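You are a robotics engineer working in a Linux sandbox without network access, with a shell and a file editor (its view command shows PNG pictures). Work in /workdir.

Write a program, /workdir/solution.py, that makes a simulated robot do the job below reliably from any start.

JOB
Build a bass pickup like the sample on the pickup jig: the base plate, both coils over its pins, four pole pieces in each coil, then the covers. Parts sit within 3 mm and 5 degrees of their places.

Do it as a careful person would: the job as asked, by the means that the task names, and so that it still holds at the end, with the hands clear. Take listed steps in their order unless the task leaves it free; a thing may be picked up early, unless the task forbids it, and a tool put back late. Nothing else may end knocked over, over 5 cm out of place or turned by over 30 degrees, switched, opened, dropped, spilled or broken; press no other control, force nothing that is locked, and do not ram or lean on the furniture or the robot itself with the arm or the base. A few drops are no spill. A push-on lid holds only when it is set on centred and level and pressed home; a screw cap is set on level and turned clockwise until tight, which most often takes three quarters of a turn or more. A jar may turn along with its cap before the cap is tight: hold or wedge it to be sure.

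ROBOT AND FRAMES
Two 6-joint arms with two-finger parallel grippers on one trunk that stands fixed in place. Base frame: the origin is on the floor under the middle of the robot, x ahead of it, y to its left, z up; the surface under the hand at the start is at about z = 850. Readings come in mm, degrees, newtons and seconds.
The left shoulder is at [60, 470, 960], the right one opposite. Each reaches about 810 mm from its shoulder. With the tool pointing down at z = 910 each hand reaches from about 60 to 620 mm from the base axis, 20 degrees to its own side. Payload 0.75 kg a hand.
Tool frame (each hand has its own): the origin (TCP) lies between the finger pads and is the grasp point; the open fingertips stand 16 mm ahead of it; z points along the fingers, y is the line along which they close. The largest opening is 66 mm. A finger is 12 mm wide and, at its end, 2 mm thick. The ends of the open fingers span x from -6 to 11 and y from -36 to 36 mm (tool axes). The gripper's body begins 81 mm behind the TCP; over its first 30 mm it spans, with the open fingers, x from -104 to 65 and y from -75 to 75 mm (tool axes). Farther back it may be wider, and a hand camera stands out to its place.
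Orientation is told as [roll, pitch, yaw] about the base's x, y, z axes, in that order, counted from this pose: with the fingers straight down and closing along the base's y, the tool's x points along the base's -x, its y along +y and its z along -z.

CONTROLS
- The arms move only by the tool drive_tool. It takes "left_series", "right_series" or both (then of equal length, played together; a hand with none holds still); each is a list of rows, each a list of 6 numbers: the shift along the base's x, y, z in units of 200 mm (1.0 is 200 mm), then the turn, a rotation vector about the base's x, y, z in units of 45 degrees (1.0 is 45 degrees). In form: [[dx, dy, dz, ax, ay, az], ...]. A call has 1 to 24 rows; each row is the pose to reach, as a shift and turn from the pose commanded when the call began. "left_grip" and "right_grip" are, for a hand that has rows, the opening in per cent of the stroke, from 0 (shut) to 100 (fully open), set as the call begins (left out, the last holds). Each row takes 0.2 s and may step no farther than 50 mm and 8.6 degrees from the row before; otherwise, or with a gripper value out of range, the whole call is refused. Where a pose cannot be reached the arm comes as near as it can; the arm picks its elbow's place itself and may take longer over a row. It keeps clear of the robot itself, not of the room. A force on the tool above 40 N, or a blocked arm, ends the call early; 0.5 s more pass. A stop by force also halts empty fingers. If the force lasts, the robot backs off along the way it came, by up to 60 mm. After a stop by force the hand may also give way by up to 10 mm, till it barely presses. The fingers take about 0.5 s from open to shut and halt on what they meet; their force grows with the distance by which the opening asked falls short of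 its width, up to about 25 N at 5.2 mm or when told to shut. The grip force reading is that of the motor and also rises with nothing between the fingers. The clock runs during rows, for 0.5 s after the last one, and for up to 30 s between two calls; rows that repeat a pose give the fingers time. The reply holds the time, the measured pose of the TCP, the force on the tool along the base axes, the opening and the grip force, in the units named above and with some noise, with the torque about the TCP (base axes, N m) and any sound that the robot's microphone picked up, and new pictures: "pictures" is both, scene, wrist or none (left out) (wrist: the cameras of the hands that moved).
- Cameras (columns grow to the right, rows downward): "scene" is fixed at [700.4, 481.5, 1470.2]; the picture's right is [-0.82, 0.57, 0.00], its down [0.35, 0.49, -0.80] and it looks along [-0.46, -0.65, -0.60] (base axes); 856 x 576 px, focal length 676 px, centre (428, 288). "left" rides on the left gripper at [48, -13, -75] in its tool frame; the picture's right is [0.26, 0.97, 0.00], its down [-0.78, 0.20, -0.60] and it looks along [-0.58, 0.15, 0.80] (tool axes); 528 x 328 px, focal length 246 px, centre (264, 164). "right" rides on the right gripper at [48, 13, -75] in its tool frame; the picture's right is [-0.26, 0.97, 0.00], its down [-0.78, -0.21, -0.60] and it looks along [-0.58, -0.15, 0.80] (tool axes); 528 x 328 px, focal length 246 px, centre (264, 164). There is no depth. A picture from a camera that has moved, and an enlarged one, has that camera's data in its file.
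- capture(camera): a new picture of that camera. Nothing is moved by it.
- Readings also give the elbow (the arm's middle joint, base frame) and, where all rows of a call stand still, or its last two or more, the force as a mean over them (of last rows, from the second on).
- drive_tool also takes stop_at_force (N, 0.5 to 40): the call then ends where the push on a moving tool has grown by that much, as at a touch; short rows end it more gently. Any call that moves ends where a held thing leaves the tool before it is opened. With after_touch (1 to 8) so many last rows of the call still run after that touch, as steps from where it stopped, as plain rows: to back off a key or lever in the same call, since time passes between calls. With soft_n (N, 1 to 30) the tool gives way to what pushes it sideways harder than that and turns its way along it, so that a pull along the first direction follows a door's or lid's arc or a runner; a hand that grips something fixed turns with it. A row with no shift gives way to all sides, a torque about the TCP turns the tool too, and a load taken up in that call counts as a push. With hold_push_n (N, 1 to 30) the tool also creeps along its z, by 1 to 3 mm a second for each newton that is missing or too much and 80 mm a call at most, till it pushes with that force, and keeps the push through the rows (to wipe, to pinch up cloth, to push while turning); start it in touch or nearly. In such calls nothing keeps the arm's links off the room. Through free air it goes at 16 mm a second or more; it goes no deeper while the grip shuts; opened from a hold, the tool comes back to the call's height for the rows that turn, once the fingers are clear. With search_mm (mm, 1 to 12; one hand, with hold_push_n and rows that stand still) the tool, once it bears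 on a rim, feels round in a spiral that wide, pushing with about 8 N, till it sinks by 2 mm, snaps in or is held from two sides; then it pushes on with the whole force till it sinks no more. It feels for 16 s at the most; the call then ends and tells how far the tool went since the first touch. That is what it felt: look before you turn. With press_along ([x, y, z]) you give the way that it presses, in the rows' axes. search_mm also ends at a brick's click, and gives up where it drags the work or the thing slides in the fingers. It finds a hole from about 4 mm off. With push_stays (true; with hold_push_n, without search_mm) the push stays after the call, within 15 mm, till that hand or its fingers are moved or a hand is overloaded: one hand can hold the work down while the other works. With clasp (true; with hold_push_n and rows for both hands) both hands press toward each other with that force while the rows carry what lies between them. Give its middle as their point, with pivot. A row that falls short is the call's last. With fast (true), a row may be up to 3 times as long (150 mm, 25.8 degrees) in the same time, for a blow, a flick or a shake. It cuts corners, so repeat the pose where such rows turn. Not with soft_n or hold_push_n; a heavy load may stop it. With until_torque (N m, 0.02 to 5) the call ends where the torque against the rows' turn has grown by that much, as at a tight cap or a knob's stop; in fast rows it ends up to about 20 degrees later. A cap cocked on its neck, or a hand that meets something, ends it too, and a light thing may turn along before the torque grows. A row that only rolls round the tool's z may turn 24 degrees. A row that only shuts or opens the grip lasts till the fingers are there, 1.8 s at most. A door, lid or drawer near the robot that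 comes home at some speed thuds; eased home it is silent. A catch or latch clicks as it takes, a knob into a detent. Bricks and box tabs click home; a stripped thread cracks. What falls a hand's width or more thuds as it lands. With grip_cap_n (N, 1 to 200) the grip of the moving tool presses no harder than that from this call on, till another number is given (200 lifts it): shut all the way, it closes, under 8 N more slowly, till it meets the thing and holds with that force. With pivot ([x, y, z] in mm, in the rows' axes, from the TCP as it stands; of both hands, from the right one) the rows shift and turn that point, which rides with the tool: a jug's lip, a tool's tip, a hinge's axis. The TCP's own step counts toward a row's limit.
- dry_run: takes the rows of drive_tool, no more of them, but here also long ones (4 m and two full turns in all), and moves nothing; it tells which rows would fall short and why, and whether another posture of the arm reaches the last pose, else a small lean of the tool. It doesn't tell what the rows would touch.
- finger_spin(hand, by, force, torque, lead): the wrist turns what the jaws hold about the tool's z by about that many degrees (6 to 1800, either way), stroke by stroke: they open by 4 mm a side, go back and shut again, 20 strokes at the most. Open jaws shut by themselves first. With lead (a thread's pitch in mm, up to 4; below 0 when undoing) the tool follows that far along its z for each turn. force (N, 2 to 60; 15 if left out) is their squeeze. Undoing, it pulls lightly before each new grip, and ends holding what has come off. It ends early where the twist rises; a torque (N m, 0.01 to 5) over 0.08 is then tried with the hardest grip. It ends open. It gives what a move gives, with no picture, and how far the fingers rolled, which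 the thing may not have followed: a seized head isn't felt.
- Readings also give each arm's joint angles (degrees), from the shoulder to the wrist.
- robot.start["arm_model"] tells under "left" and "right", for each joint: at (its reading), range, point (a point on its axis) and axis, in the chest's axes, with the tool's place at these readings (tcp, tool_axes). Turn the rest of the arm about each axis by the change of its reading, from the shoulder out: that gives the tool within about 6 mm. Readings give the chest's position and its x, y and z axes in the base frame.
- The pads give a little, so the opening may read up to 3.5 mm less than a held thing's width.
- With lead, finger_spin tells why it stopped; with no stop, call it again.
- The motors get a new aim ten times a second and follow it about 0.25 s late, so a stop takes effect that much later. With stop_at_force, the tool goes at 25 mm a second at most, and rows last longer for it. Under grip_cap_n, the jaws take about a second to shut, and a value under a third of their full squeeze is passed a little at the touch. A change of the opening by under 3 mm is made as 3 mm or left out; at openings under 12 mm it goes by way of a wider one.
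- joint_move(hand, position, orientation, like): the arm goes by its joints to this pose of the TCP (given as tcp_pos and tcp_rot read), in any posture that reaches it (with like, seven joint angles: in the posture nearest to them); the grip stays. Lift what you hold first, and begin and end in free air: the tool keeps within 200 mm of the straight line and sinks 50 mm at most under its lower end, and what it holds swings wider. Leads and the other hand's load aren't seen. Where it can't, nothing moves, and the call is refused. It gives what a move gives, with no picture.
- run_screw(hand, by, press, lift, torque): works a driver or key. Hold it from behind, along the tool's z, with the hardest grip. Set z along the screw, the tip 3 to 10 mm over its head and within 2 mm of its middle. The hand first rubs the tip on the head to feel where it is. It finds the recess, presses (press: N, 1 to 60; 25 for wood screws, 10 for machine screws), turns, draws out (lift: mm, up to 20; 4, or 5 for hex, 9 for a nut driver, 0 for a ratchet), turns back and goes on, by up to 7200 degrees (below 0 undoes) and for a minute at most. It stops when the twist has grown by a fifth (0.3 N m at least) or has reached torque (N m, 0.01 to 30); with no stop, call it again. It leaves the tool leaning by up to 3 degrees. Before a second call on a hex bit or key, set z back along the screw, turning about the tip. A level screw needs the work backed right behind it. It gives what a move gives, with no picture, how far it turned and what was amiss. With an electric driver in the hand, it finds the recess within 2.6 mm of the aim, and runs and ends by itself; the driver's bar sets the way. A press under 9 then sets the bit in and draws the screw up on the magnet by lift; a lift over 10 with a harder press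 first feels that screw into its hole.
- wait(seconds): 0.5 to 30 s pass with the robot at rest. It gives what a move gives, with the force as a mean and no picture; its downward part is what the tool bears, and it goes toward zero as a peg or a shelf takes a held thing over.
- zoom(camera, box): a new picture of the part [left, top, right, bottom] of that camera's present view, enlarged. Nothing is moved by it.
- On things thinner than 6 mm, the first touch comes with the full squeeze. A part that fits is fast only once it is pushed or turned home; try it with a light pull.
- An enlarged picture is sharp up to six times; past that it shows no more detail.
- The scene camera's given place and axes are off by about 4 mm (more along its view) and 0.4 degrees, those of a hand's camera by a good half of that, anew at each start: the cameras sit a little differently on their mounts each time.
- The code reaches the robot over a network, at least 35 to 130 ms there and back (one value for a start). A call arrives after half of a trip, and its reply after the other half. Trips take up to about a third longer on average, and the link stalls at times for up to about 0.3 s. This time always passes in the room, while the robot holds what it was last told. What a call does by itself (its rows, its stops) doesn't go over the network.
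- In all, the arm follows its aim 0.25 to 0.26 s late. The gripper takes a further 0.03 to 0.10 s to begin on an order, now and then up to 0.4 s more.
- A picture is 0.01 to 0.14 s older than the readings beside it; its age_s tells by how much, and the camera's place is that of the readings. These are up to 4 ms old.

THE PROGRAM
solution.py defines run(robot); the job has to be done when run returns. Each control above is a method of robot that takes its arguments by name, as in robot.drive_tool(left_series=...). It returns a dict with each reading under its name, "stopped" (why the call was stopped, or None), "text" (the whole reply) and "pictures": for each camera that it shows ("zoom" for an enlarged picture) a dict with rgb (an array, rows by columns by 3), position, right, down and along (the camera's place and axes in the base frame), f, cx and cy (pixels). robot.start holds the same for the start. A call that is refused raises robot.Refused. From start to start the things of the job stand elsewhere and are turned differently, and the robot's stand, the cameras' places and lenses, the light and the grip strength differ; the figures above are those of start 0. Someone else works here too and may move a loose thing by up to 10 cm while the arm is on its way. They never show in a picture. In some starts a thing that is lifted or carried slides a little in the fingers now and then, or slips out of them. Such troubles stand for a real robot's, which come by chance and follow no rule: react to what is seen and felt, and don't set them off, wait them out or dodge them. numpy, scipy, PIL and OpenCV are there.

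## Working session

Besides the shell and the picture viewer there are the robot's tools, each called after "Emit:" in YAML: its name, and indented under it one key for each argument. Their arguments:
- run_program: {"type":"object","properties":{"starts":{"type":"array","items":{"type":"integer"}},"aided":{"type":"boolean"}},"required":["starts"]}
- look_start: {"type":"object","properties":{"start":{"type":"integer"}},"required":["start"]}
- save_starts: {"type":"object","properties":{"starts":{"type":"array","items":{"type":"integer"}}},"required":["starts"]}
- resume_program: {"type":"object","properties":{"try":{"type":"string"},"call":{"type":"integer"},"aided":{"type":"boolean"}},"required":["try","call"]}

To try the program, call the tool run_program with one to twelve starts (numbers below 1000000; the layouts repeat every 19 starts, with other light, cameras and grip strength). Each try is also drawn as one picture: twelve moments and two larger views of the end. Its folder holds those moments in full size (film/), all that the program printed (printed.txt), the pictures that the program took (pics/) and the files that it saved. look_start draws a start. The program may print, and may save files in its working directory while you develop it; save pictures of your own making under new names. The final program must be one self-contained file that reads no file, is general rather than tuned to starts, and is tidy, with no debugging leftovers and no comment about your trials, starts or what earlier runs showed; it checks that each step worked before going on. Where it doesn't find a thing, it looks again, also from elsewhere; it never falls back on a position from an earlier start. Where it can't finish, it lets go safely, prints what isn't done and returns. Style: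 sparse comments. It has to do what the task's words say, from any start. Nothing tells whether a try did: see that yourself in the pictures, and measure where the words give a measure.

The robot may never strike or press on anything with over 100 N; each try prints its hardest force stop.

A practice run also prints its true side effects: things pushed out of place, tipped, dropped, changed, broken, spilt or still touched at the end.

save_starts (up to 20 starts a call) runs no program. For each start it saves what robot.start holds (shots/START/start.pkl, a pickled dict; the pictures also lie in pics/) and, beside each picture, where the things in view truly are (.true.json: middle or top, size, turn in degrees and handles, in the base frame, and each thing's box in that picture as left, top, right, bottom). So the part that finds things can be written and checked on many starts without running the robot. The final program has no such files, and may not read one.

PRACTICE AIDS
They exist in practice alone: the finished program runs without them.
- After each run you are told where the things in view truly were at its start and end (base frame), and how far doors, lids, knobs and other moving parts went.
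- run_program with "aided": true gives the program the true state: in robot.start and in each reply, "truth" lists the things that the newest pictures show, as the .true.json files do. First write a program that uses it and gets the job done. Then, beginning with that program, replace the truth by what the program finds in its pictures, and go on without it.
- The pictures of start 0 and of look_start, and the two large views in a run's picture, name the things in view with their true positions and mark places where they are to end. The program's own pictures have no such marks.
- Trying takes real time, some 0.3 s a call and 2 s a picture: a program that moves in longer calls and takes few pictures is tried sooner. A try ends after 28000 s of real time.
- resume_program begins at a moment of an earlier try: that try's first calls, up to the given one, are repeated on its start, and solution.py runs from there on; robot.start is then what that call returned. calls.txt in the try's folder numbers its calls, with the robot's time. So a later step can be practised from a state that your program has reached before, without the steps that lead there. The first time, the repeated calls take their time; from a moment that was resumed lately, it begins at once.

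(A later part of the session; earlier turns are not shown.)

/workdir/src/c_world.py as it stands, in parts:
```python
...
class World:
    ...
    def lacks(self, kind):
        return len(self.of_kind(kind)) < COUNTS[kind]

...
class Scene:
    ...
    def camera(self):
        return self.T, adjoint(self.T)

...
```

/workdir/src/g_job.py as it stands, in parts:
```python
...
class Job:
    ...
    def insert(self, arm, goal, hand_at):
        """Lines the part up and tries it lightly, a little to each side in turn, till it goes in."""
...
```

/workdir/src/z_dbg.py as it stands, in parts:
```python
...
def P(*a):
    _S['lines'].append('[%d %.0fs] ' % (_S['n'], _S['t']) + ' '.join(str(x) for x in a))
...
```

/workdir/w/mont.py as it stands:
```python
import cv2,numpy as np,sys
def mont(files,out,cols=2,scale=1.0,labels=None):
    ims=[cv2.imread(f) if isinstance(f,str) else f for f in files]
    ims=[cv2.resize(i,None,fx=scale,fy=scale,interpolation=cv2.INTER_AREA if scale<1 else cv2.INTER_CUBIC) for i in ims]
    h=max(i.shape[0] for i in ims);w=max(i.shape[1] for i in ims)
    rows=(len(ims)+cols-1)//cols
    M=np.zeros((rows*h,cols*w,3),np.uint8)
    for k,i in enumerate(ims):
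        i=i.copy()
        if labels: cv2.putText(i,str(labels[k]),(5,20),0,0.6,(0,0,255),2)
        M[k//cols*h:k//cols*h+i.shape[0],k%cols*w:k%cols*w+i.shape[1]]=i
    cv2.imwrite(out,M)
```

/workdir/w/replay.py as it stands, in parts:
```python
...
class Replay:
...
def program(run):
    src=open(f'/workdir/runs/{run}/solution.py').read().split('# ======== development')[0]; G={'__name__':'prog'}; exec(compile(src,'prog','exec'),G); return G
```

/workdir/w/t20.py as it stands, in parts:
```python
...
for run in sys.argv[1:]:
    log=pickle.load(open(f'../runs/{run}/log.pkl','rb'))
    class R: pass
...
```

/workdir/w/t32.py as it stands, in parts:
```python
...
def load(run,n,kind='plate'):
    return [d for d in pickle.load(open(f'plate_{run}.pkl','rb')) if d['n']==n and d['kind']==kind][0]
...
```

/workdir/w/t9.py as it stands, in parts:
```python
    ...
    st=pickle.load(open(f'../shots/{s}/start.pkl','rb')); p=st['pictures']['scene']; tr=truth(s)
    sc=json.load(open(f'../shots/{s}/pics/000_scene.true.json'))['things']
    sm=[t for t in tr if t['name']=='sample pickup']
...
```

```bash
cd /workdir; cat src/g_job.py src/z_dbg.py
```

```text
# ---------------------------------------------------------------- the job

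# How a thing may sit in the fingers, about the fingertips: as it was picked, after a slide and after a knock.
HELD = spread(0.6, 0.1, 0.5, 0.2, 0.3, 0.2)
SLID = HELD + spread(0.8, 0, 3, 0, 0, 0)
KNOCKED = SLID + spread(0, 0, 0, 2, 7, 0)
MOVED = spread(6, 6, 0, 0, 0, 8)
UNSEATED = spread(1, 1, 3, 3, 3, 1)
JOSTLED = spread(0.3, 0.3, 0, 0, 0, 0.2)
SHIFTS = [(0, 0), (0, 0), (0.9, 0), (-0.9, 0), (0, 0.9), (0, -0.9)]


class Job:
    def __init__(self, robot):
        self.world = World()
        self.scene = Scene(robot, self.world)
        self.arms = [Arm(robot, self.world, side) for side in ('right', 'left')]
        self.planner = Planner(self.world, self.arms)
        self.goals = []
        self.false_spots = []

    # ------------------------------------------------------------ looking

    def make_way(self, arm):
        for other in self.arms:
            if other is not arm:
                other.park()

    def survey(self, swing=0.0):
        for arm in self.arms:
            arm.park(swing)
        return self.scene.panorama(BENCH)

    def view(self, arm, point, turned, distance):
        """Brings the camera to where the point shows beyond the open fingertips, if the arm gets there."""
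        outward = unit(np.r_[(point - arm.shoulder)[:2], 0])
        ahead = arm.eye[:3, 3] + distance * unit([-0.33, -0.1 * np.sign(arm.eye[1, 3]), 1])
        for lean in range(0, 50, 5):
            R = turn(np.cross(outward, UP) * lean * DEG) @ turn(UP * (np.arctan2(outward[1], outward[0]) + turned * DEG)) @ DOWN
            hand = pose(R, point - R @ ahead)
            hand = raised(hand, max(0, TABLE + 80 - arm.lowest(hand)))
            if arm.reaches(hand):
                self.make_way(arm)
                arm.travel(hand)
                if arm.width < STROKE - 2:
                    arm.grip(STROKE)
                return arm.knows_fingers or arm.find_fingers()
        return False

    def nearest_arms(self, point):
        return sorted(self.arms, key=lambda arm: norm(point - arm.shoulder))

    def landmarks(self, picture, skip=()):
        """Learns from the larger things in the picture; tells which were seen."""
        order = [t for kind in COUNTS for t in self.world.of_kind(kind) if kind not in ('pole', 'sample', 'rest')]
        return [t for t in order if t not in skip and norm(t.T[:3, 3] - picture.source.hand[:3, 3]) < 190
                and self.world.see(picture, t)]

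    def calibrate(self, arm):
        """Looks at a large thing from three sides, which tells the errors of the arm's joints."""
        seen = 0
        for landmark in [t for kind in ('jig', 'holder', 'plate') for t in self.world.of_kind(kind)]:
            for turned, distance, shift in (0, 190, 0), (-80, 175, 30), (80, 175, -30), (20, 215, 50), (-30, 180, -50):
                point = apply(landmark.T, [shift, 0, 12])
                if seen < 3 and norm((landmark.middle - arm.shoulder)[:2]) < 720 and self.view(arm, point, turned, distance):
                    picture = arm.look()
                    if self.world.see(picture, landmark, spread(3, 3, 0, 0, 0, 1)):
                        self.landmarks(picture, [landmark])
                        detect(self.world, picture, 'sample', square(landmark.middle, 260))
                        seen += 1
        arm.calibrated = seen > 0

    def examine(self, kind, point, reach, turned=0):
        """Looks for missing things around a point with a hand's camera; returns the doubtful places."""
        for arm in self.nearest_arms(point) if self.world.lacks(kind) else []:
            if self.view(arm, point, turned, 160 + reach):
                area = square(point, reach + SHAPES[kind].size[0] / 2)
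                picture = arm.look(np.array(list(itertools.product(area[:2], area[2:], [TABLE + 10]))), 8)
                self.landmarks(picture)
                return detect(self.world, picture, kind, area, askew=True)
        return []

    def search(self, kind):
        """Looks for missing things where one was lost, in the fixed camera, and then all over the bench."""
        world, tried = self.world, []
        near = np.r_[(np.mean([t.middle for t in world.things] or [[400, 0, 0]], axis=0)
                      if world.lost_at is None else world.lost_at)[:2], TABLE + 10]

        def follow(hints):
            for point in hints:
                if all(norm(point - other) > 20 for other in tried):
                    tried.append(point)
                    for turned in 0, 70, -70:
                        if not self.examine(kind, point, 25, turned):
                            break

        def on_bench(points, margin):
            bench = self.planner.bench
            return [p for p in points if bench is None or outside(bench, p[None])[0] < margin]

        if world.lost_at is not None:
            follow(self.examine(kind, near, 50)[:1])
        for swing in 0, 50 * DEG:
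            if world.lacks(kind):
                picture = self.survey(swing)
                follow(on_bench(detect(world, picture, kind, avoid=self.false_spots), 110)[:4])
                if kind == 'pole':
                    follow(on_bench(detect(world, picture, kind, askew=True, least=np.inf), 110)[:6])
        sweep = on_bench(ground_grid(BENCH, TABLE + 10, 90).reshape(-1, 3), 70)
        for point in sorted(sweep, key=lambda p: norm(p - near)):
            follow(self.examine(kind, point, 55)[:1])
        world.lost_at = None

    def in_hand(self, arm, picture, knocked):
        """Measures how the thing sits in the fingers, and masks it in the picture."""
        thing, bare = arm.held, picture.masked(np.zeros(picture.mask.shape))

        def outline(at):
            edges = self.world.outline(thing, None, at)
            return edges[~arm.fingers_hide(apply(at, edges[:, :3]))]

        fits = [locate(bare, inv(arm.taken @ arm.eye), rebased(S, pose(p=arm.taken[:3, 3])), outline, 0.5)
                for S in (HELD, SLID, KNOCKED)]
        handicaps = 0, 0.02, 0.03 if thing.kind != 'pole' else 0.06 if knocked else 0.15
        fit = fits[np.argmax([fit.quality - handicap for fit, handicap in zip(fits, handicaps)])]
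        if fit.quality > 0.27:
            arm.grasp = inv(arm.eye @ fit.M)
        mask, M = picture.mask.astype(np.uint8), inv(arm.eye) @ inv(arm.grasp)
        for low, high in zip(thing.shape.low, thing.shape.high):
            fill_outline(mask, picture.pixels(apply(M, list(itertools.product(*zip(low - 0.4, high + 0.4))))))
        return picture.masked(mask)

    def sight(self, arm, goal, knocked=False):
        """One picture of the held part and of what it goes on."""
        points = apply(arm.hand @ inv(arm.grasp), arm.held.shape.corners)
        picture = arm.look(np.vstack([points, goal.parent.corners]), 6) if goal.parent else arm.look(points, 20)
        return self.landmarks(self.in_hand(arm, picture, knocked))

    # ------------------------------------------------------------ handling

    def claim(self, thing, picture):
        """Counts a part as placed if it sits in an open goal, and measures it anew as lying level there."""
        for goal in self.goals:
            if goal.part is None and goal.kind == thing.kind and not thing.placed and goal.holds(thing):
                goal.part, thing.placed = thing, True
                self.world.put(thing, goal.nearest(thing), 2 * JOSTLED, goal.parent)
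                self.world.see(picture, thing)
        return thing.placed

    def pick(self, arm, thing, goal):
        """Tells whether the thing was taken; it is not if it has to be planned anew or is in its place."""
        _, grasp, source, opening = self.planner.plan(arm, thing, goal, thing.T)
        local, before = inv(thing.T) @ source, thing.corners
        depth = thing.corners[:, 2].max() - (source @ grasp)[2, 3]
        self.make_way(arm)
        for height, margin in (36, 22), (9, 7):
            arm.travel(raised(thing.T @ local @ grasp, depth + height))
            if abs(arm.width - opening) > 2:
                arm.grip(opening)
            picture = arm.look(thing.corners, margin)
            if not self.world.see(picture, thing, thing.own(PROPPED if is_leaning(thing.T) else MOVED)):
                self.false_spots.append(thing.middle)
                raise self.world.lose(thing, thing.middle, 'is not where it was')
            if self.claim(thing, picture):
                return False
            shifted = norm(thing.corners - before, axis=1).max() > 3
            if shifted and self.planner.strain(arm, thing.T @ local @ grasp, opening, thing) > BRUSHING:
                return False
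        hand = thing.T @ local @ grasp
        arm.settle(raised(hand, depth + 2), 0.7, 2)
        if not arm.lower(hand):
            raise Mishap(f'something is in the way of the {thing.kind}')
        arm.settle(hand, 0.6, 2)
        arm.grip(0)
        thing.T = thing.T @ local
        arm.held, arm.taken = thing, inv(thing.T) @ arm.hand
        arm.taken[1, 3] = grasp[1, 3]
        arm.grasp = arm.taken
        self.world.remove(thing)
        arm.check_hold()
        arm.rise(26)
        return True

    def jostle(self):
        for goal in self.goals:
            if goal.part and goal.kind != 'pole':
                self.world.loosen(goal.part, JOSTLED)

    def insert(self, arm, goal, hand_at):
        """Lines the part up and tries it lightly, a little to each side in turn, till it goes in."""
        for attempt, shift in enumerate(SHIFTS):
            arm.move(hand_at(goal.entry + 7, shift))
            arm.settle(hand_at(goal.entry + 3, shift), 0.5, 2)
            self.sight(arm, goal, knocked=attempt % 2 == 1)
            arm.settle(hand_at(goal.entry + 2.5, shift), 0.4, 4)
            end = goal.drop(arm.grasp) - 0.4
            home = arm.lower(hand_at(max(goal.entry - 3, end), shift)) and arm.lower(hand_at(end, shift))
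            self.jostle()
            if home:
                return
            arm.rise(hand_at(goal.entry + 9)[2, 3] - arm.hand[2, 3])
        raise Mishap(f'the {goal.kind} does not go home')

    def confirm(self, arm, thing, goal):
        """Looks at a part that was let go, from a second side if need be."""
        slack = thing.own(UNSEATED if goal.parent else MOVED / 4)
        for again in False, True:
            if not again or self.view(arm, thing.middle, 60, 170):
                picture = arm.look(np.vstack([thing.corners, (goal.parent or thing).corners]), 10)
                self.landmarks(picture, [thing])
                if self.world.see(picture, thing, slack):
                    return self.claim(thing, picture)
        raise self.world.lose(thing, thing.middle, 'is not where it was put')

    def press(self, arm, thing, hand):
        """Pushes down, with the fingertips, a part that has stopped short of its place."""
        arm.travel(raised(hand, 25))
        arm.grip(0 if thing.kind == 'pole' else 16)
        arm.settle(raised(hand, 14), 0.6, 3)
        arm.lower(raised(hand, -1))
        arm.rise(24)
        arm.grip(WIDTHS[thing.kind] + 12)
        self.world.loosen(thing, UNSEATED)

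    def approach(self, arm, goal):
        """Brings the held part over its goal and looks at both; tells which way round it is to go."""
        for back, height in (0, 16), (30, 16), (0, 45):
            costs = self.planner.aims(arm, arm.held, goal, arm.grasp)
            if np.isinf(min(costs)):
                raise Mishap(f'the {goal.kind} cannot be put there as it is held')
            way = np.argmin(costs)
            hand = raised(goal.options()[way] @ arm.grasp, goal.entry + height)
            arm.travel(pose(p=back * unit(hand[:3, 0] * [1, 1, 0])) @ hand)
            seen = self.sight(arm, goal) or goal.parent is None
            if seen and np.isfinite(self.planner.aims(arm, arm.held, goal, arm.grasp)[way]):
                return way
        raise Mishap(f'the place for the {goal.kind} is not to be seen')

    def deliver(self, arm, goal):
        way = self.approach(arm, goal)
        local = inv(goal.T) @ goal.options()[way]

        def hand_at(height, shift=(0, 0)):
            return raised(goal.T @ flat(*shift, 0) @ local @ arm.grasp, height)

        if arm.offset(hand_at(0))[0] > 6:
            arm.travel(hand_at(goal.entry + 16))
        if goal.parent:
            self.insert(arm, goal, hand_at)
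        else:
            arm.settle(hand_at(4), 1.0, 2)
            arm.lower(hand_at(-1.2))
        arm.move(raised(arm.hand, -0.2), free=False)

    def place(self, arm, goal):
        thing = arm.held
        try:
            self.deliver(arm, goal)
        except Loss:
            # A part that leaves the fingers right over its goal may well have fallen into it.
            if norm((arm.hand @ inv(arm.grasp) - goal.T)[:2, 3]) > 5:
                raise
        arm.held, thing.T = None, arm.hand @ inv(arm.grasp)
        arm.grip(WIDTHS[goal.kind] + 7)
        self.world.put(thing, goal.nearest(thing), 2 * JOSTLED if goal.parent else MOVED / 16, goal.parent)
        arm.rise(24)
        if not self.confirm(arm, thing, goal) and goal.parent:
            aside, above = goal.miss(thing)
            if aside < 2 and 0 < above < goal.entry - 1:
                self.press(arm, thing, goal.nearest(thing) @ pose(arm.grasp[:3, :3], thing.shape.size[2] * UP))
                self.confirm(arm, thing, goal)
            if not thing.placed:
                raise Mishap(f'the {goal.kind} does not sit in its place')

    def set_aside(self, arm):
        for spot in self.planner.free_spots(arm.held, [arm], 3) if arm.held else []:
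            if min(self.planner.aims(arm, arm.held, spot, arm.grasp)) < BRUSHING:
                return self.place(arm, spot)

    def let_go(self, arm):
        """Puts what the hand still holds back where it came from, and lifts the hand clear."""
        thing = arm.held
        if thing:
            arm.travel(raised(thing.T @ arm.taken, 20))
            arm.settle(raised(thing.T @ arm.taken, 8))
            arm.lower(thing.T @ arm.taken)
            arm.held = None
            self.world.put(thing, thing.T, MOVED / 16)
        if thing or arm.lowest(arm.hand) < CARRY - 25:
            arm.grip(max(arm.width + 6, 14))
            arm.rise(30)

    def clear_hands(self):
        for arm, step in itertools.product(self.arms, (self.set_aside, self.let_go)):
            try:
                step(arm)
            except Mishap as mishap:
                print('While letting go:', mishap)

    def advance(self, goal):
        """One move of a loose part toward the goal."""
        def loose():
            return [t for t in self.world.of_kind(goal.kind) if not t.placed]

        if self.world.lost_at is not None or not loose():
            self.search(goal.kind)
            self.planner.chart()
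        best = np.inf, None, None, None
        for thing in sorted(loose(), key=lambda t: (t.failures, norm(t.middle - goal.T[:3, 3]))):
            if best[0] > 9:
                best = min(best, (*self.planner.route(thing, goal), thing), key=lambda route: route[0])
        _, arm, stop, thing = best
        if thing is None:
            raise Mishap(f'no {goal.kind} is within reach')
        try:
            if self.pick(arm, thing, stop):
                self.place(arm, stop)
        except Mishap:
            thing.failures += 1
            raise

    def fill(self, goals):
        """Works till each goal holds a part, and returns the parts."""
        self.goals += [goal for goal in goals if goal not in self.goals]
        mishaps = 0
        for _ in range(4 * len(goals) + 12):
            goal = next((goal for goal in goals if goal.part is None), None)
            if goal is None:
                return [goal.part for goal in goals]
            try:
                self.advance(goal)
            except Mishap as mishap:
                mishaps += 1
                if mishaps > 5 + len(goals):
                    raise
                print('Trying again:', mishap)
                self.clear_hands()
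                if any(arm.held for arm in self.arms):
                    raise
        raise Mishap(f'a {goals[0].kind} does not get to its place')

    def prepare(self):
        world, picture = self.world, self.survey()
        for kind in 'jig', 'sample', 'holder', 'plate', 'rest':
            detect(world, picture, kind, least=0.36 if kind == 'sample' else 0.42)
        self.search('jig')
        if world.lacks('jig'):
            raise Mishap('the jig is not to be found')
        for arm in reversed(self.arms):
            self.calibrate(arm)
        self.arms[:] = [arm for arm in self.arms if arm.calibrated]
        for kind in 'cover', 'coil', 'pole':
            detect(world, picture, kind, least=0.36 if kind == 'pole' else 0.42)
        self.planner.chart(picture)
        for kind in 'holder', 'plate', 'cover', 'coil', 'pole':
            self.search(kind)
        self.planner.chart()

    def review(self, goals):
        """A last look, after which parts that are seen out of place count as loose again."""
        jig = self.world.of_kind('jig')[0]
        for arm in self.nearest_arms(jig.middle):
            if self.view(arm, jig.middle, 0, 200):
                picture = arm.look(jig.corners, 10)
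                self.world.see(picture, jig)
                for goal in goals:
                    if self.world.see(picture, goal.part, UNSEATED) and not goal.holds(goal.part):
                        goal.part.placed, goal.part = False, None
                return

    def build(self):
        self.prepare()
        plate, = self.fill([Goal('plate', flat(0, 0, 20), self.world.of_kind('jig')[0])])
        coils = self.fill([Goal('coil', flat(30 * s, -17 * s, 3), plate) for s in SIDES])
        self.fill([Goal('pole', flat(x, 0, 0), coil) for coil in coils for x in BORES])
        covers = [Goal('cover', np.eye(4), coil) for coil in coils]
        self.fill(covers)
        self.review(covers)
        self.fill(covers)

    def finish(self):
        self.clear_hands()
        for arm in self.arms:
            try:
                arm.park()
            except Mishap as mishap:
                print('While parking:', mishap)
        for kind in GRIPS:
            missing = COUNTS[kind] - sum(goal.kind == kind and goal.part is not None for goal in self.goals)
            if missing:
                print(f'Not done: {missing} of {COUNTS[kind]} {kind} parts are not in place.')


def run(robot):
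    job = Job(robot)
    try:
        job.build()
    except Mishap as mishap:
        print('Stopped:', mishap)
    job.finish()


# ======== development logging (not part of the final program)
import pickle, time, traceback
np.set_printoptions(precision=2, suppress=True, linewidth=220)
_plain_run = run
_S = dict(n=0, t=0.0, log=[], lines=[], pic=None, truth=None, fits=[], sight=[])
def P(*a):
    _S['lines'].append('[%d %.0fs] ' % (_S['n'], _S['t']) + ' '.join(str(x) for x in a))
class _Spy:
    def __init__(s, robot):
        s._r = robot; s.start = robot.start; s.Refused = robot.Refused
        _S['log'].append(('start', {}, s._strip(robot.start)))
    def _strip(s, r):
        d = {k: v for k, v in r.items() if k not in ('pictures', 'text')}
        d['cams'] = {k: {a: b for a, b in v.items() if a != 'rgb'} for k, v in (r.get('pictures') or {}).items()}
        return d
    def __getattr__(s, name):
        def call(**kw):
            try: r = getattr(s._r, name)(**kw)
            except s.Refused as e:
                _S['log'].append((name, kw, dict(refused=str(e)))); P('REFUSED', name, kw, e); raise
            _S['n'] += 1; _S['t'] = r.get('t', _S['t']) or _S['t']
            _S['log'].append((name, kw, s._strip(r)))
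            if r.get('stopped'): P('STOPPED', name, r['stopped'])
            for l in r.get('text', '').split('\n'):
                if 'sound' in l.lower() or 'heard' in l.lower(): P('SOUND', l)
            if r.get('truth'): _S['truth'] = r['truth']
            return r
        return call
def _wrap(cls, name, before=None, after=None):
    f = getattr(cls, name) if isinstance(cls, type) else cls[name]
    def g(*a, **k):
        if before: before(*a, **k)
        r = f(*a, **k)
        if after: after(r, *a, **k)
        return r
    if isinstance(cls, type): setattr(cls, name, g)
    else: cls[name] = g
def _fmt(T): return '%s yaw %.1f tilt %.1f' % (T[:3, 3].round(1), yaw_of(T) / DEG, np.arccos(min(1, abs(T[2, 2]))) / DEG)
def _flush():
    if _S['pic'] is not None and _S.get('draw', True): cv2.imwrite('v%04d.jpg' % _S['pic'][0], _S['pic'][1], [1, 88])
    _S['pic'] = None
def _newpic(p, *a, **k):
    _flush(); im = p.rgb[:, :, ::-1].copy(); k = 2 if im.shape[1] < 1000 else 1
    edge = cv2.morphologyEx(p.mask.astype(np.uint8), cv2.MORPH_GRADIENT, np.ones((2, 2), np.uint8)) > 0; im[edge] = (255, 128, 0)
    _S['pic'] = [_S['n'], cv2.resize(im, None, fx=k, fy=k, interpolation=cv2.INTER_CUBIC), p, k]
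def _overlay(fit, picture, prior, S, outline, step):
    _S['fit'] = fit; _S['fits'] = _S['fits'][-3:] + [fit]
    if _S['pic'] is None or picture.f != _S['pic'][2].f or fit.H is None: return
    n, im, p, k = _S['pic']
    if k == 1 and fit.quality < 0.3: return
    _, uv, _ = p.project(fit.M, outline(fit.M))
    for u in uv[picture.shows(uv)]:
        cv2.circle(im, tuple(int(v) for v in ((u + .5) * k - .5) * 16), 20, (0, 255, 0) if fit.quality > 0.3 else (0, 0, 255), -1, cv2.LINE_AA, 4)
_wrap(Arm, 'look', after=_newpic); _wrap(Scene, 'panorama', after=_newpic); _wrap(globals(), 'locate', after=_overlay)
def _matched(fit, w, picture, thing, slack=0.0):
    if fit.seen:
        M, J = w.predict(picture.source, thing); x = untwist(inv(M) @ fit.M)
        P('   match', thing.kind + ('+' if np.any(slack) else ''), 'q %.2f n %d chi %.0f' % (fit.quality, fit.seen, fit.surprise), x[:3].round(1), (x[3:] / DEG).round(1))
_wrap(World, 'match', after=_matched)
_wrap(Arm, 'find_fingers', after=lambda r, a: P('fingers', a.side, r, 'q %.2f' % _S['fit'].quality, a.eye[:3, 3]))
def _force(a): return _S['log'][-1][2].get(a.side + '_force')
_wrap(Arm, 'move', after=lambda r, a, h, free=True: P('      move', a.side[0], h[:3, 3].round(1), 'miss', (a.hand - h)[:3, 3].round(1), 'off %.1f' % a.offset(h)[0], 'F', _force(a), 'w', a.width))
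_wrap(Arm, 'lower', after=lambda r, a, h: r or P('    BLOCKED', np.round(a.offset(h), 1), a.push))
_wrap(Arm, 'grip', after=lambda r, a, w: P('    grip', a.side[0], w, '->', r))
def _errs(a): e = a.errors; return '%s off %s sag %s mount %s %s lead %s' % (a.side, e[:6] / DEG, e[6:9] / DEG, e[9:12], e[12:15] / DEG, (a.learned / DEG).ravel())
_wrap(Job, 'calibrate', after=lambda r, j, a: P('calibrated', a.calibrated, _errs(a)))
_wrap(Job, 'prepare', after=lambda r, j: [P('known', t.kind, _fmt(t.T)) for t in j.world.things])
_wrap(Planner, 'route', after=lambda r, j, t, g: P('ROUTE', t.kind, _fmt(t.T), 'cost %.1f' % r[0], *([r[1].side, 'goal' if r[2] is g else 'spot', _fmt(r[2].T)] if r[1] else [])))
_wrap(Job, 'pick', after=lambda r, j, a, t, g: P('picked', _fmt(a.grasp)) if r else P('NOT PICKED'))
def _held(r, j, a, p, k):
    f = _S['fits'][-3:]; o = [untwist(a.taken @ a.eye @ x.M @ pose(p=a.taken[:3, 3]) ) for x in f]
    P('   in hand q %.2f %.2f %.2f n %d' % (f[0].quality, f[1].quality, f[2].quality, f[0].seen), 'change', (a.grasp - a.taken)[:3, 3].round(1), (untwist(a.grasp @ inv(a.taken))[3:] / DEG).round(1), 'wide', (-o[2][3:] / DEG).round(1))
_wrap(Job, 'in_hand', after=_held)
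_wrap(Job, 'confirm', after=lambda r, j, a, t, g: P('PLACED' if r else 'SET DOWN' if not g.parent else 'NOT SEATED', t.kind, np.round(g.miss(t), 2)))
_wrap(Job, 'press', before=lambda *a: P('PRESS'))
_wrap(Job, 'search', before=lambda j, k: j.world.lacks(k) and P('SEARCH', k, j.world.lost_at))
_wrap(Job, 'examine', before=lambda j, k, p, r, t=0: j.world.lacks(k) and P('EXAMINE', k, p.round(), r, t))
_wrap(Job, 'review', after=lambda r, j, gs: P('REVIEW', [g.part and np.round(g.miss(g.part), 1) for g in j.goals]))
_wrap(Sighting, '__init__', after=lambda r, s, *a: _S['sight'].append(s))
def _detected(r, w, p, k, *a, **kw):
    S = sorted(_S['sight'], key=lambda s: -s.merit); _S['sight'] = []
    if S: P('  detect', k, ' '.join('%s(%d,%d,%d t%d)%.2f' % ('*' * (s.thing in w.things), *(s.thing.middle - [0, 0, 850]), np.arccos(min(1, abs(s.thing.T[2, 2]))) / DEG, s.merit) for s in S[:len(w.of_kind(k)) * (p.source.__class__ is Scene) + 4]), 'hints', len(r))
_wrap(globals(), 'detect', after=_detected)
_wrap(Job, '__init__', after=lambda r, j, *a: _S.update(job=j))
_wrap(Mishap, '__init__', before=lambda m, *a: P('MISHAP', *a))
def run(robot):
    t0 = time.process_time()
    try: _plain_run(_Spy(robot))
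    except Exception: P(traceback.format_exc()); print(traceback.format_exc()[-600:])
    for a in _S['job'].arms: P('end', _errs(a))
    P('cpu %.0f' % (time.process_time() - t0)); _flush()
    open('trace.txt', 'w').write('\n'.join(_S['lines']) + '\n'); pickle.dump(_S['log'], open('log.pkl', 'wb'))
```

```bash
cd /workdir; cat w/t26.py w/t27.py w/t28.py w/replay.py w/lib.py w/v.py; cat runs/014_start40/printed.txt | head -20; grep -v '      move' runs/014_start40/trace.txt | awk -F'[][ ]' '$2>=85 && $2<=112' | cut -c1-220 | head -50
```

```text
from replay import *
from mont import mont
run=sys.argv[1]; rb=Replay(run); F=list(rb.F); M={}
n=0
for name,kw,r in rb.L[1:]:
    if 'refused' in r: continue
    n+=1
    for c in r['cams']: M[n]=F.pop(0)
ns=[int(a) for a in sys.argv[2:]]
mont([M[n] for n in ns],'/workdir/w/m.png',3 if len(ns)>4 else 2,1.0 if len(ns)>4 else 1.4,ns)
from replay import *
for run in sys.argv[1:]:
    G=program(run); D=[]; f=G['detect']
    def g(world,picture,kind,area=G['BENCH'],askew=False,**kw):
        if kind=='pole' and world.lacks(kind):
            T,moves=picture.source.camera(); A=G['adjoint'](np.linalg.inv(T))@moves; s=picture.source.slot
            scene=picture.source.__class__.__name__=='Scene'
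            if not(scene and (not askew or sum(d['scene'] for d in D)>=3)):
              D.append(dict(run=run,n=rb.i,rgb=picture.rgb,f=picture.f,centre=picture.centre,mask=np.packbits(picture.mask),T=T.copy(),cov=A@world.P[np.ix_(s,s)]@A.T,things=[(t.kind,t.T.copy()) for t in world.things],area=area,scene=scene))
        return f(world,picture,kind,area,askew,**kw)
    G['detect']=g
    rb=Replay(run)
    try: G['run'](rb)
    except End: print('ended early')
    pickle.dump(D,open(f'det_{run}.pkl','wb')); print(run,len(D),flush=True)
from lib import *
import pickle,time
class Src:
    def __init__(s,T): s.T=T
    def camera(s): return s.T,adjoint(s.T)
    def nudge(s,x): s.T=s.T@twist(x)
def setup(d):
    w=World(); src=w.add(Src(d['T']),d['cov']+1e-9*np.eye(6))
    for k,T in d['things']: w.add(Thing(k,T),RESTING)
    p=Picture(d['rgb'],d['f'],d['centre'],src,np.unpackbits(d['mask'])[:d['rgb'].size//3].reshape(d['rgb'].shape[:2])>0)
    return w,p
if __name__=='__main__':
  false=[]
  for d in pickle.load(open('det_012_start4.pkl','rb')):
    w,p=setup(d); t0=time.time(); fresh=unexplained(w,p); area=BENCH if d['scene'] else d['area']
    true=np.array([437,22] if d['n']<756 else [417,53]); o=[]
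    for T in scan_rods(fresh,d['T'],LYING,gleam,area,30 if d['scene'] else 4):
        T=supported(w,Thing('pole',T),d['T'][:3,3]); s=Sighting(w,fresh,'pole',T); m=s.thing.middle
        r=(gleam(fresh,inv(d['T'])@T)[0],gleam(fresh,s.fit.M)[0],s.merit,s.fit.quality)
        if norm(m[:2]-true)<9: o.append('(%d,%d) g %.2f %.2f lik %.2f q %.2f shift %.1f'%(*m[:2],*r,norm((s.T-T)[:3,3])))
        else: false.append((*r,*m[:2],d['n']))
    if o: print(d['n'],'scene' if d['scene'] else '','%.1fs'%(time.time()-t0),*o[:1])
  false=np.array(false); print(false[np.argsort(-false[:,0]-false[:,2])[:10]])
import pickle,glob,cv2,numpy as np,os,sys
class End(BaseException): pass
class Replay:
    class Refused(Exception): pass
    def __init__(s,run):
        s.L=pickle.load(open(f'/workdir/runs/{run}/log.pkl','rb')); s.i=0; d=f'/workdir/runs/{run}/pics'
        s.F=sorted((f for f in glob.glob(d+'/*.png') if not os.path.basename(f).startswith('000_')),key=lambda f:int(os.path.basename(f).split('_')[0]))
        s.start=dict(s.L[0][2]); s.start['pictures']={k:dict(v,rgb=cv2.imread(f'{d}/000_{k}.png')[:,:,::-1].copy()) for k,v in s.start['cams'].items()}
    def __getattr__(s,name):
        def call(**kw):
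            s.i+=1
            if s.i>=len(s.L): raise End()
            n,k,r=s.L[s.i]
            if n!=name: print('diverged at',s.i,n,name); raise End()
            if 'refused' in r: raise s.Refused(r['refused'])
            r=dict(r,text=''); r['pictures']={c:dict(v,rgb=cv2.imread(s.F.pop(0))[:,:,::-1].copy()) for c,v in r['cams'].items()}
            return r
        return call
def program(run):
    src=open(f'/workdir/runs/{run}/solution.py').read().split('# ======== development')[0]; G={'__name__':'prog'}; exec(compile(src,'prog','exec'),G); return G
import glob,sys
for f in sorted(glob.glob('/workdir/src/[a-y]_*.py')): exec(compile(open(f).read(),f,'exec'))
np.set_printoptions(precision=2,suppress=True,linewidth=200)
def campose(p):
    u,_,vt=np.linalg.svd(np.stack([p['right'],p['down'],p['along']],1)); return pose(u@vt,p['position'])
import sys,os
sys.path.insert(0,'/workdir/w')
from mont import mont
run=sys.argv[1]; ns=[int(a) for a in sys.argv[2:]]
cols=1 if len(ns)==1 else 2 if len(ns)<=4 else 3
mont([f'/workdir/runs/{run}/v{n:04d}.jpg' for n in ns],'/workdir/w/m.png',cols,{1:1,2:0.75,3:0.55}[cols],ns)
Trying again: the coil is not in the fingers
Trying again: no coil is within reach
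Trying again: no coil is within reach
Trying again: no coil is within reach
Trying again: no coil is within reach
Trying again: no coil is within reach
Trying again: no coil is within reach
Stopped: no coil is within reach
Not done: 1 of 2 coil parts are not in place.
Not done: 2 of 2 cover parts are not in place.
Not done: 8 of 8 pole parts are not in place.
[85 100s]     grip r 36.0 -> 36.5
[87 101s]    match coil q 0.61 n 146 chi 6 [ 0.3  1.9 -0.8] [ 0.1 -0.2 -0.1]
[90 103s]    match coil q 0.62 n 146 chi 3 [ 0.3 -0.3 -0.1] [ 0.1 -0.1  0. ]
[93 106s]     grip r 0 -> 23.6
[96 108s] picked [0.4 0.  5.2] yaw -179.9 tilt 0.2
[98 111s] STOPPED joint_move stopped (right hand): the held thing left the tool; the commanded pose is now the measured one
[98 111s] MISHAP the coil is not in the fingers
[98 111s] SEARCH coil [ 332.82 -175.    924.3 ]
[98 111s] EXAMINE coil [ 333. -175.  860.] 50 0
[100 114s]     grip r 66.0 -> 65.7
[102 115s]    match jig q 0.52 n 107 chi 2 [ 0.2 -0.5 -0. ] [-0.  -0.1  0.1]
[102 115s]    match plate q 0.56 n 131 chi 5 [ 0.3 -0.   0.1] [ 0.1  0.2 -0.2]
[102 115s]   detect coil (350,-184,19 t0)0.26 (350,-184,19 t0)0.18 (358,-163,19 t0)0.15 (318,-180,30 t0)0.13 hints 1
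[102 115s] EXAMINE coil [ 350. -185.  869.] 25 0
[105 118s]    match jig q 0.50 n 89 chi 3 [ 0.2  0.3 -0.4] [0.1 0.  0.1]
[105 118s]    match plate q 0.59 n 89 chi 2 [0.1 0.1 0.1] [ 0.1  0.1 -0.1]
[105 118s]   detect coil (349,-182,19 t0)0.29 (349,-182,19 t0)0.21 (344,-204,7 t0)0.16 (328,-173,30 t0)0.15 hints 1
[105 118s] EXAMINE coil [ 350. -185.  869.] 25 70
[108 121s]    match jig q 0.49 n 88 chi 2 [-0.4  0.1 -0.6] [-0.   0.1  0. ]
[108 121s]    match plate q 0.53 n 57 chi 1 [ 0.  -0.1 -0.1] [0.1 0.  0. ]
[108 121s]   detect coil *(346,-181,19 t0)0.45 (347,-180,19 t0)0.35 (353,-159,19 t0)0.24 (353,-159,19 t0)0.14 hints 0
[108 121s] ROUTE coil [ 346.3 -181.6  862.1] yaw 71.3 tilt 0.0 cost inf
[108 121s] ROUTE coil [ 277.1 -408.3  850. ] yaw 149.9 tilt 0.0 cost 0.1 right goal [ 317.1 -130.9  873. ] yaw -90.4 tilt 0.1
[111 128s]     grip r 36.0 -> 35.7
```

```bash
cd /workdir; export OMP_NUM_THREADS=1 OPENBLAS_NUM_THREADS=1; python3 w/t26.py 014_start40 102 105 108; ls w/*.pkl w/dump* 2>/dev/null | head
```

```text
w/cal1.pkl
w/cal2.pkl
w/det_012_start4.pkl
w/det_012_start8.pkl
w/held_012_start0.pkl
w/held_012_start13.pkl
w/held_012_start6.pkl
w/held_012_start8.pkl
w/held_012_start9.pkl
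w/inhand.pkl
```

View /workdir/w/m.png

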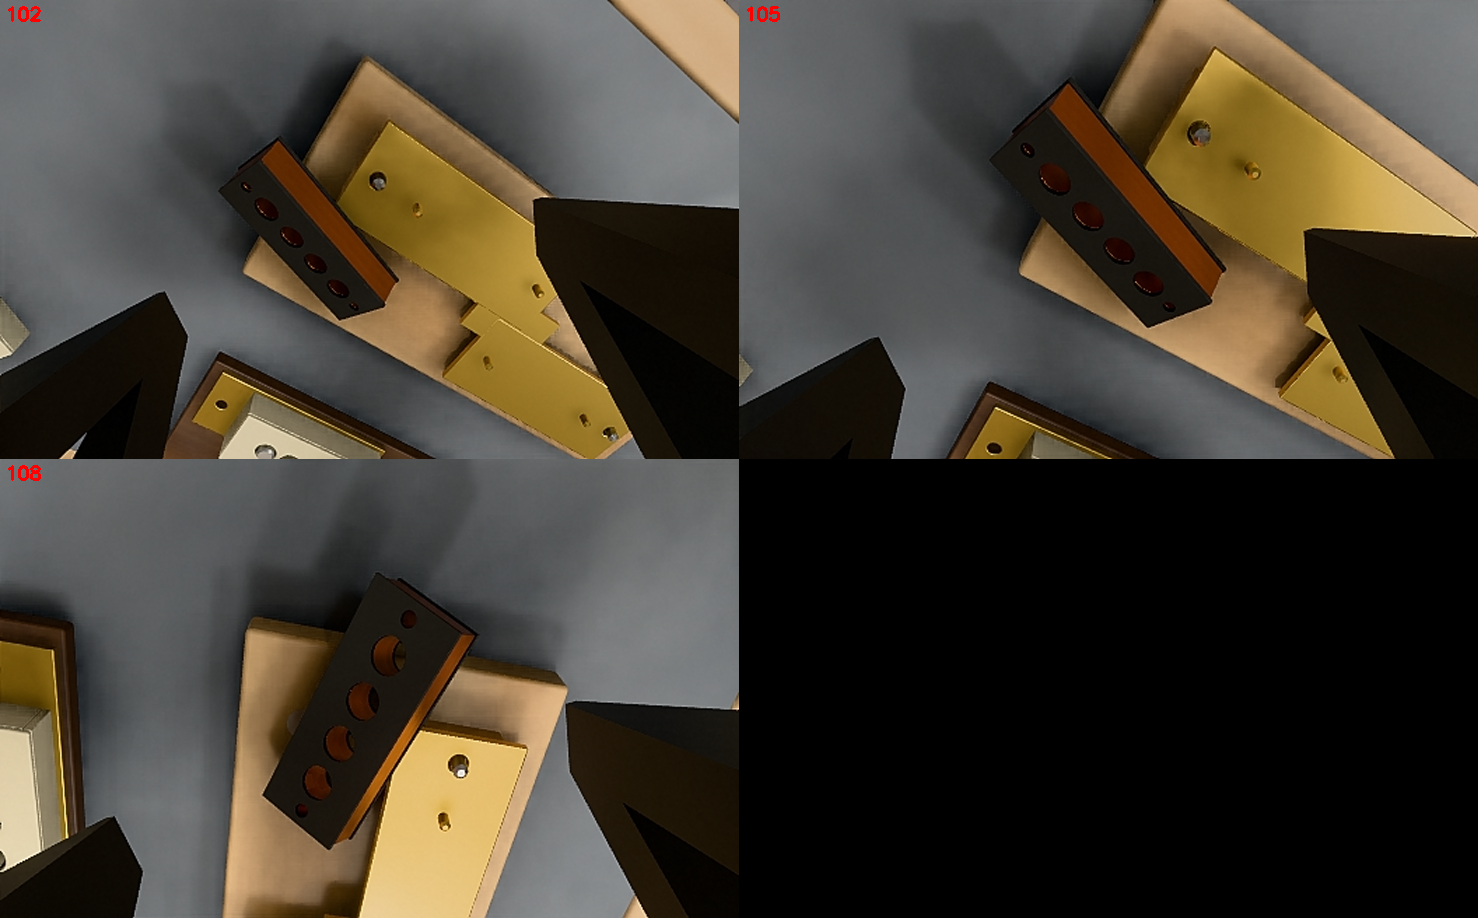

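```bash
cd /workdir; cp -r src src_014; cat w/ed.py; cat > w/t33.py <<'EOF'
from replay import *
kinds=sys.argv[1].split(',')
for run in sys.argv[2:]:
    G=program(run); D=[]; f=G['detect']
    def g(world,picture,kind,area=G['BENCH'],askew=False,**kw):
        scene=picture.source.__class__.__name__=='Scene'
        if kind in kinds and world.lacks(kind) and not scene:
            T,moves=picture.source.camera(); A=G['adjoint'](np.linalg.inv(T))@moves; s=picture.source.slot
            tr=[r.get('truth') for _,_,r in rb.L[:rb.i+1] if r.get('truth')]
            D.append(dict(run=run,n=rb.i,kind=kind,rgb=picture.rgb,f=picture.f,centre=picture.centre,mask=np.packbits(picture.mask),T=T.copy(),cov=A@world.P[np.ix_(s,s)]@A.T,things=[(t.kind,t.T.copy()) for t in world.things],area=area,scene=scene,truth=tr[-1] if tr else None))
        return f(world,picture,kind,area,askew,**kw)
    G['detect']=g
    rb=Replay(run)
    try: G['run'](rb)
    except End: print('ended early')
    pickle.dump(D,open(f'/workdir/w/box_{run}.pkl','wb')); print(run,len(D),flush=True)
EOF
cd w; export OMP_NUM_THREADS=1 OPENBLAS_NUM_THREADS=1; grep -c 'EXAMINE co' ../runs/01[34]*/trace.txt | tr '\n' ' ' | sed 's#../runs/##g; s#/trace.txt##g'; time python3 t33.py coil,cover 014_start40 | tail -1
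```

```text
def sub(f,a,b):
    f='/workdir/src/'+f
    s=open(f).read(); assert s.count(a)==1,(f,a,s.count(a)); open(f,'w').write(s.replace(a,b))
def between(f,a,b,new):
    f='/workdir/src/'+f
    s=open(f).read(); assert s.count(a)==1,(f,a,s.count(a)); i=s.index(a); j=s.index(b,i+1) if b else len(s); open(f,'w').write(s[:i]+new+s[j:])
013_start20:3 013_start21:0 013_start22:0 013_start24:0 013_start26:1 013_start29:0 013_start30:0 013_start31:0 013_start33:0 013_start34:0 013_start36:0 013_start37:0 014_start20:0 014_start23:2 014_start24:0 014_start27:0 014_start31:1 014_start35:0 014_start37:0 014_start38:0 014_start39:1 014_start40:3 014_start41:1 014_start43:1 014_start40 3
real	0m40.688s
user	0m29.024s
sys	0m12.079s
```

```bash
cd /workdir; python3 - <<'EOF'
import sys; sys.path.insert(0,'w')
import cv2,numpy as np,glob,json
T=[]
for s in range(19):
    f=f'shots/{s}/pics/000_scene.png'
    im=cv2.imread(f); tr=json.load(open(f.replace('.png','.true.json')))
    tr=tr if isinstance(tr,list) else tr.get('things',tr)
    if s==0: print(tr[0]); print([t['name'] for t in tr])
    row=[]
    for k in ('coil','cover'):
        for t in tr:
            if t['name'].startswith(k) or k in t['name']:
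                b=t['box']; cx,cy=int((b[0]+b[2])/2),int((b[1]+b[3])/2)
                c=im[max(cy-30,0):max(cy-30,0)+60,max(cx-40,0):max(cx-40,0)+80]
                if c.shape==(60,80,3): row.append(c); break
        else: row.append(np.zeros((60,80,3),np.uint8))
    T.append(np.vstack(row))
T.append(T[0]*0)
cv2.imwrite('w/m.png',cv2.resize(np.vstack([np.hstack(T[:10]),np.hstack(T[10:])]),None,fx=1.6,fy=1.6))
EOF
```

```text
{'name': 'base plate', 'centre': [358.0, -41.0, 867.0], 'size': [161.0, 68.0, 9.0], 'yaw': -83.0, 'tilt': 0, 'foot_top_z': [863.0, 872.0], 'box': [374, 326, 457, 417]}
['base plate', 'pickup coil', 'pickup cover', 'pole piece', 'pole piece', 'pole piece', 'pole piece', 'pickup coil', 'pickup cover', 'pole piece', 'pole piece', 'pole piece', 'pole piece', 'plate rest', 'pole piece holder', 'sample pickup']
```

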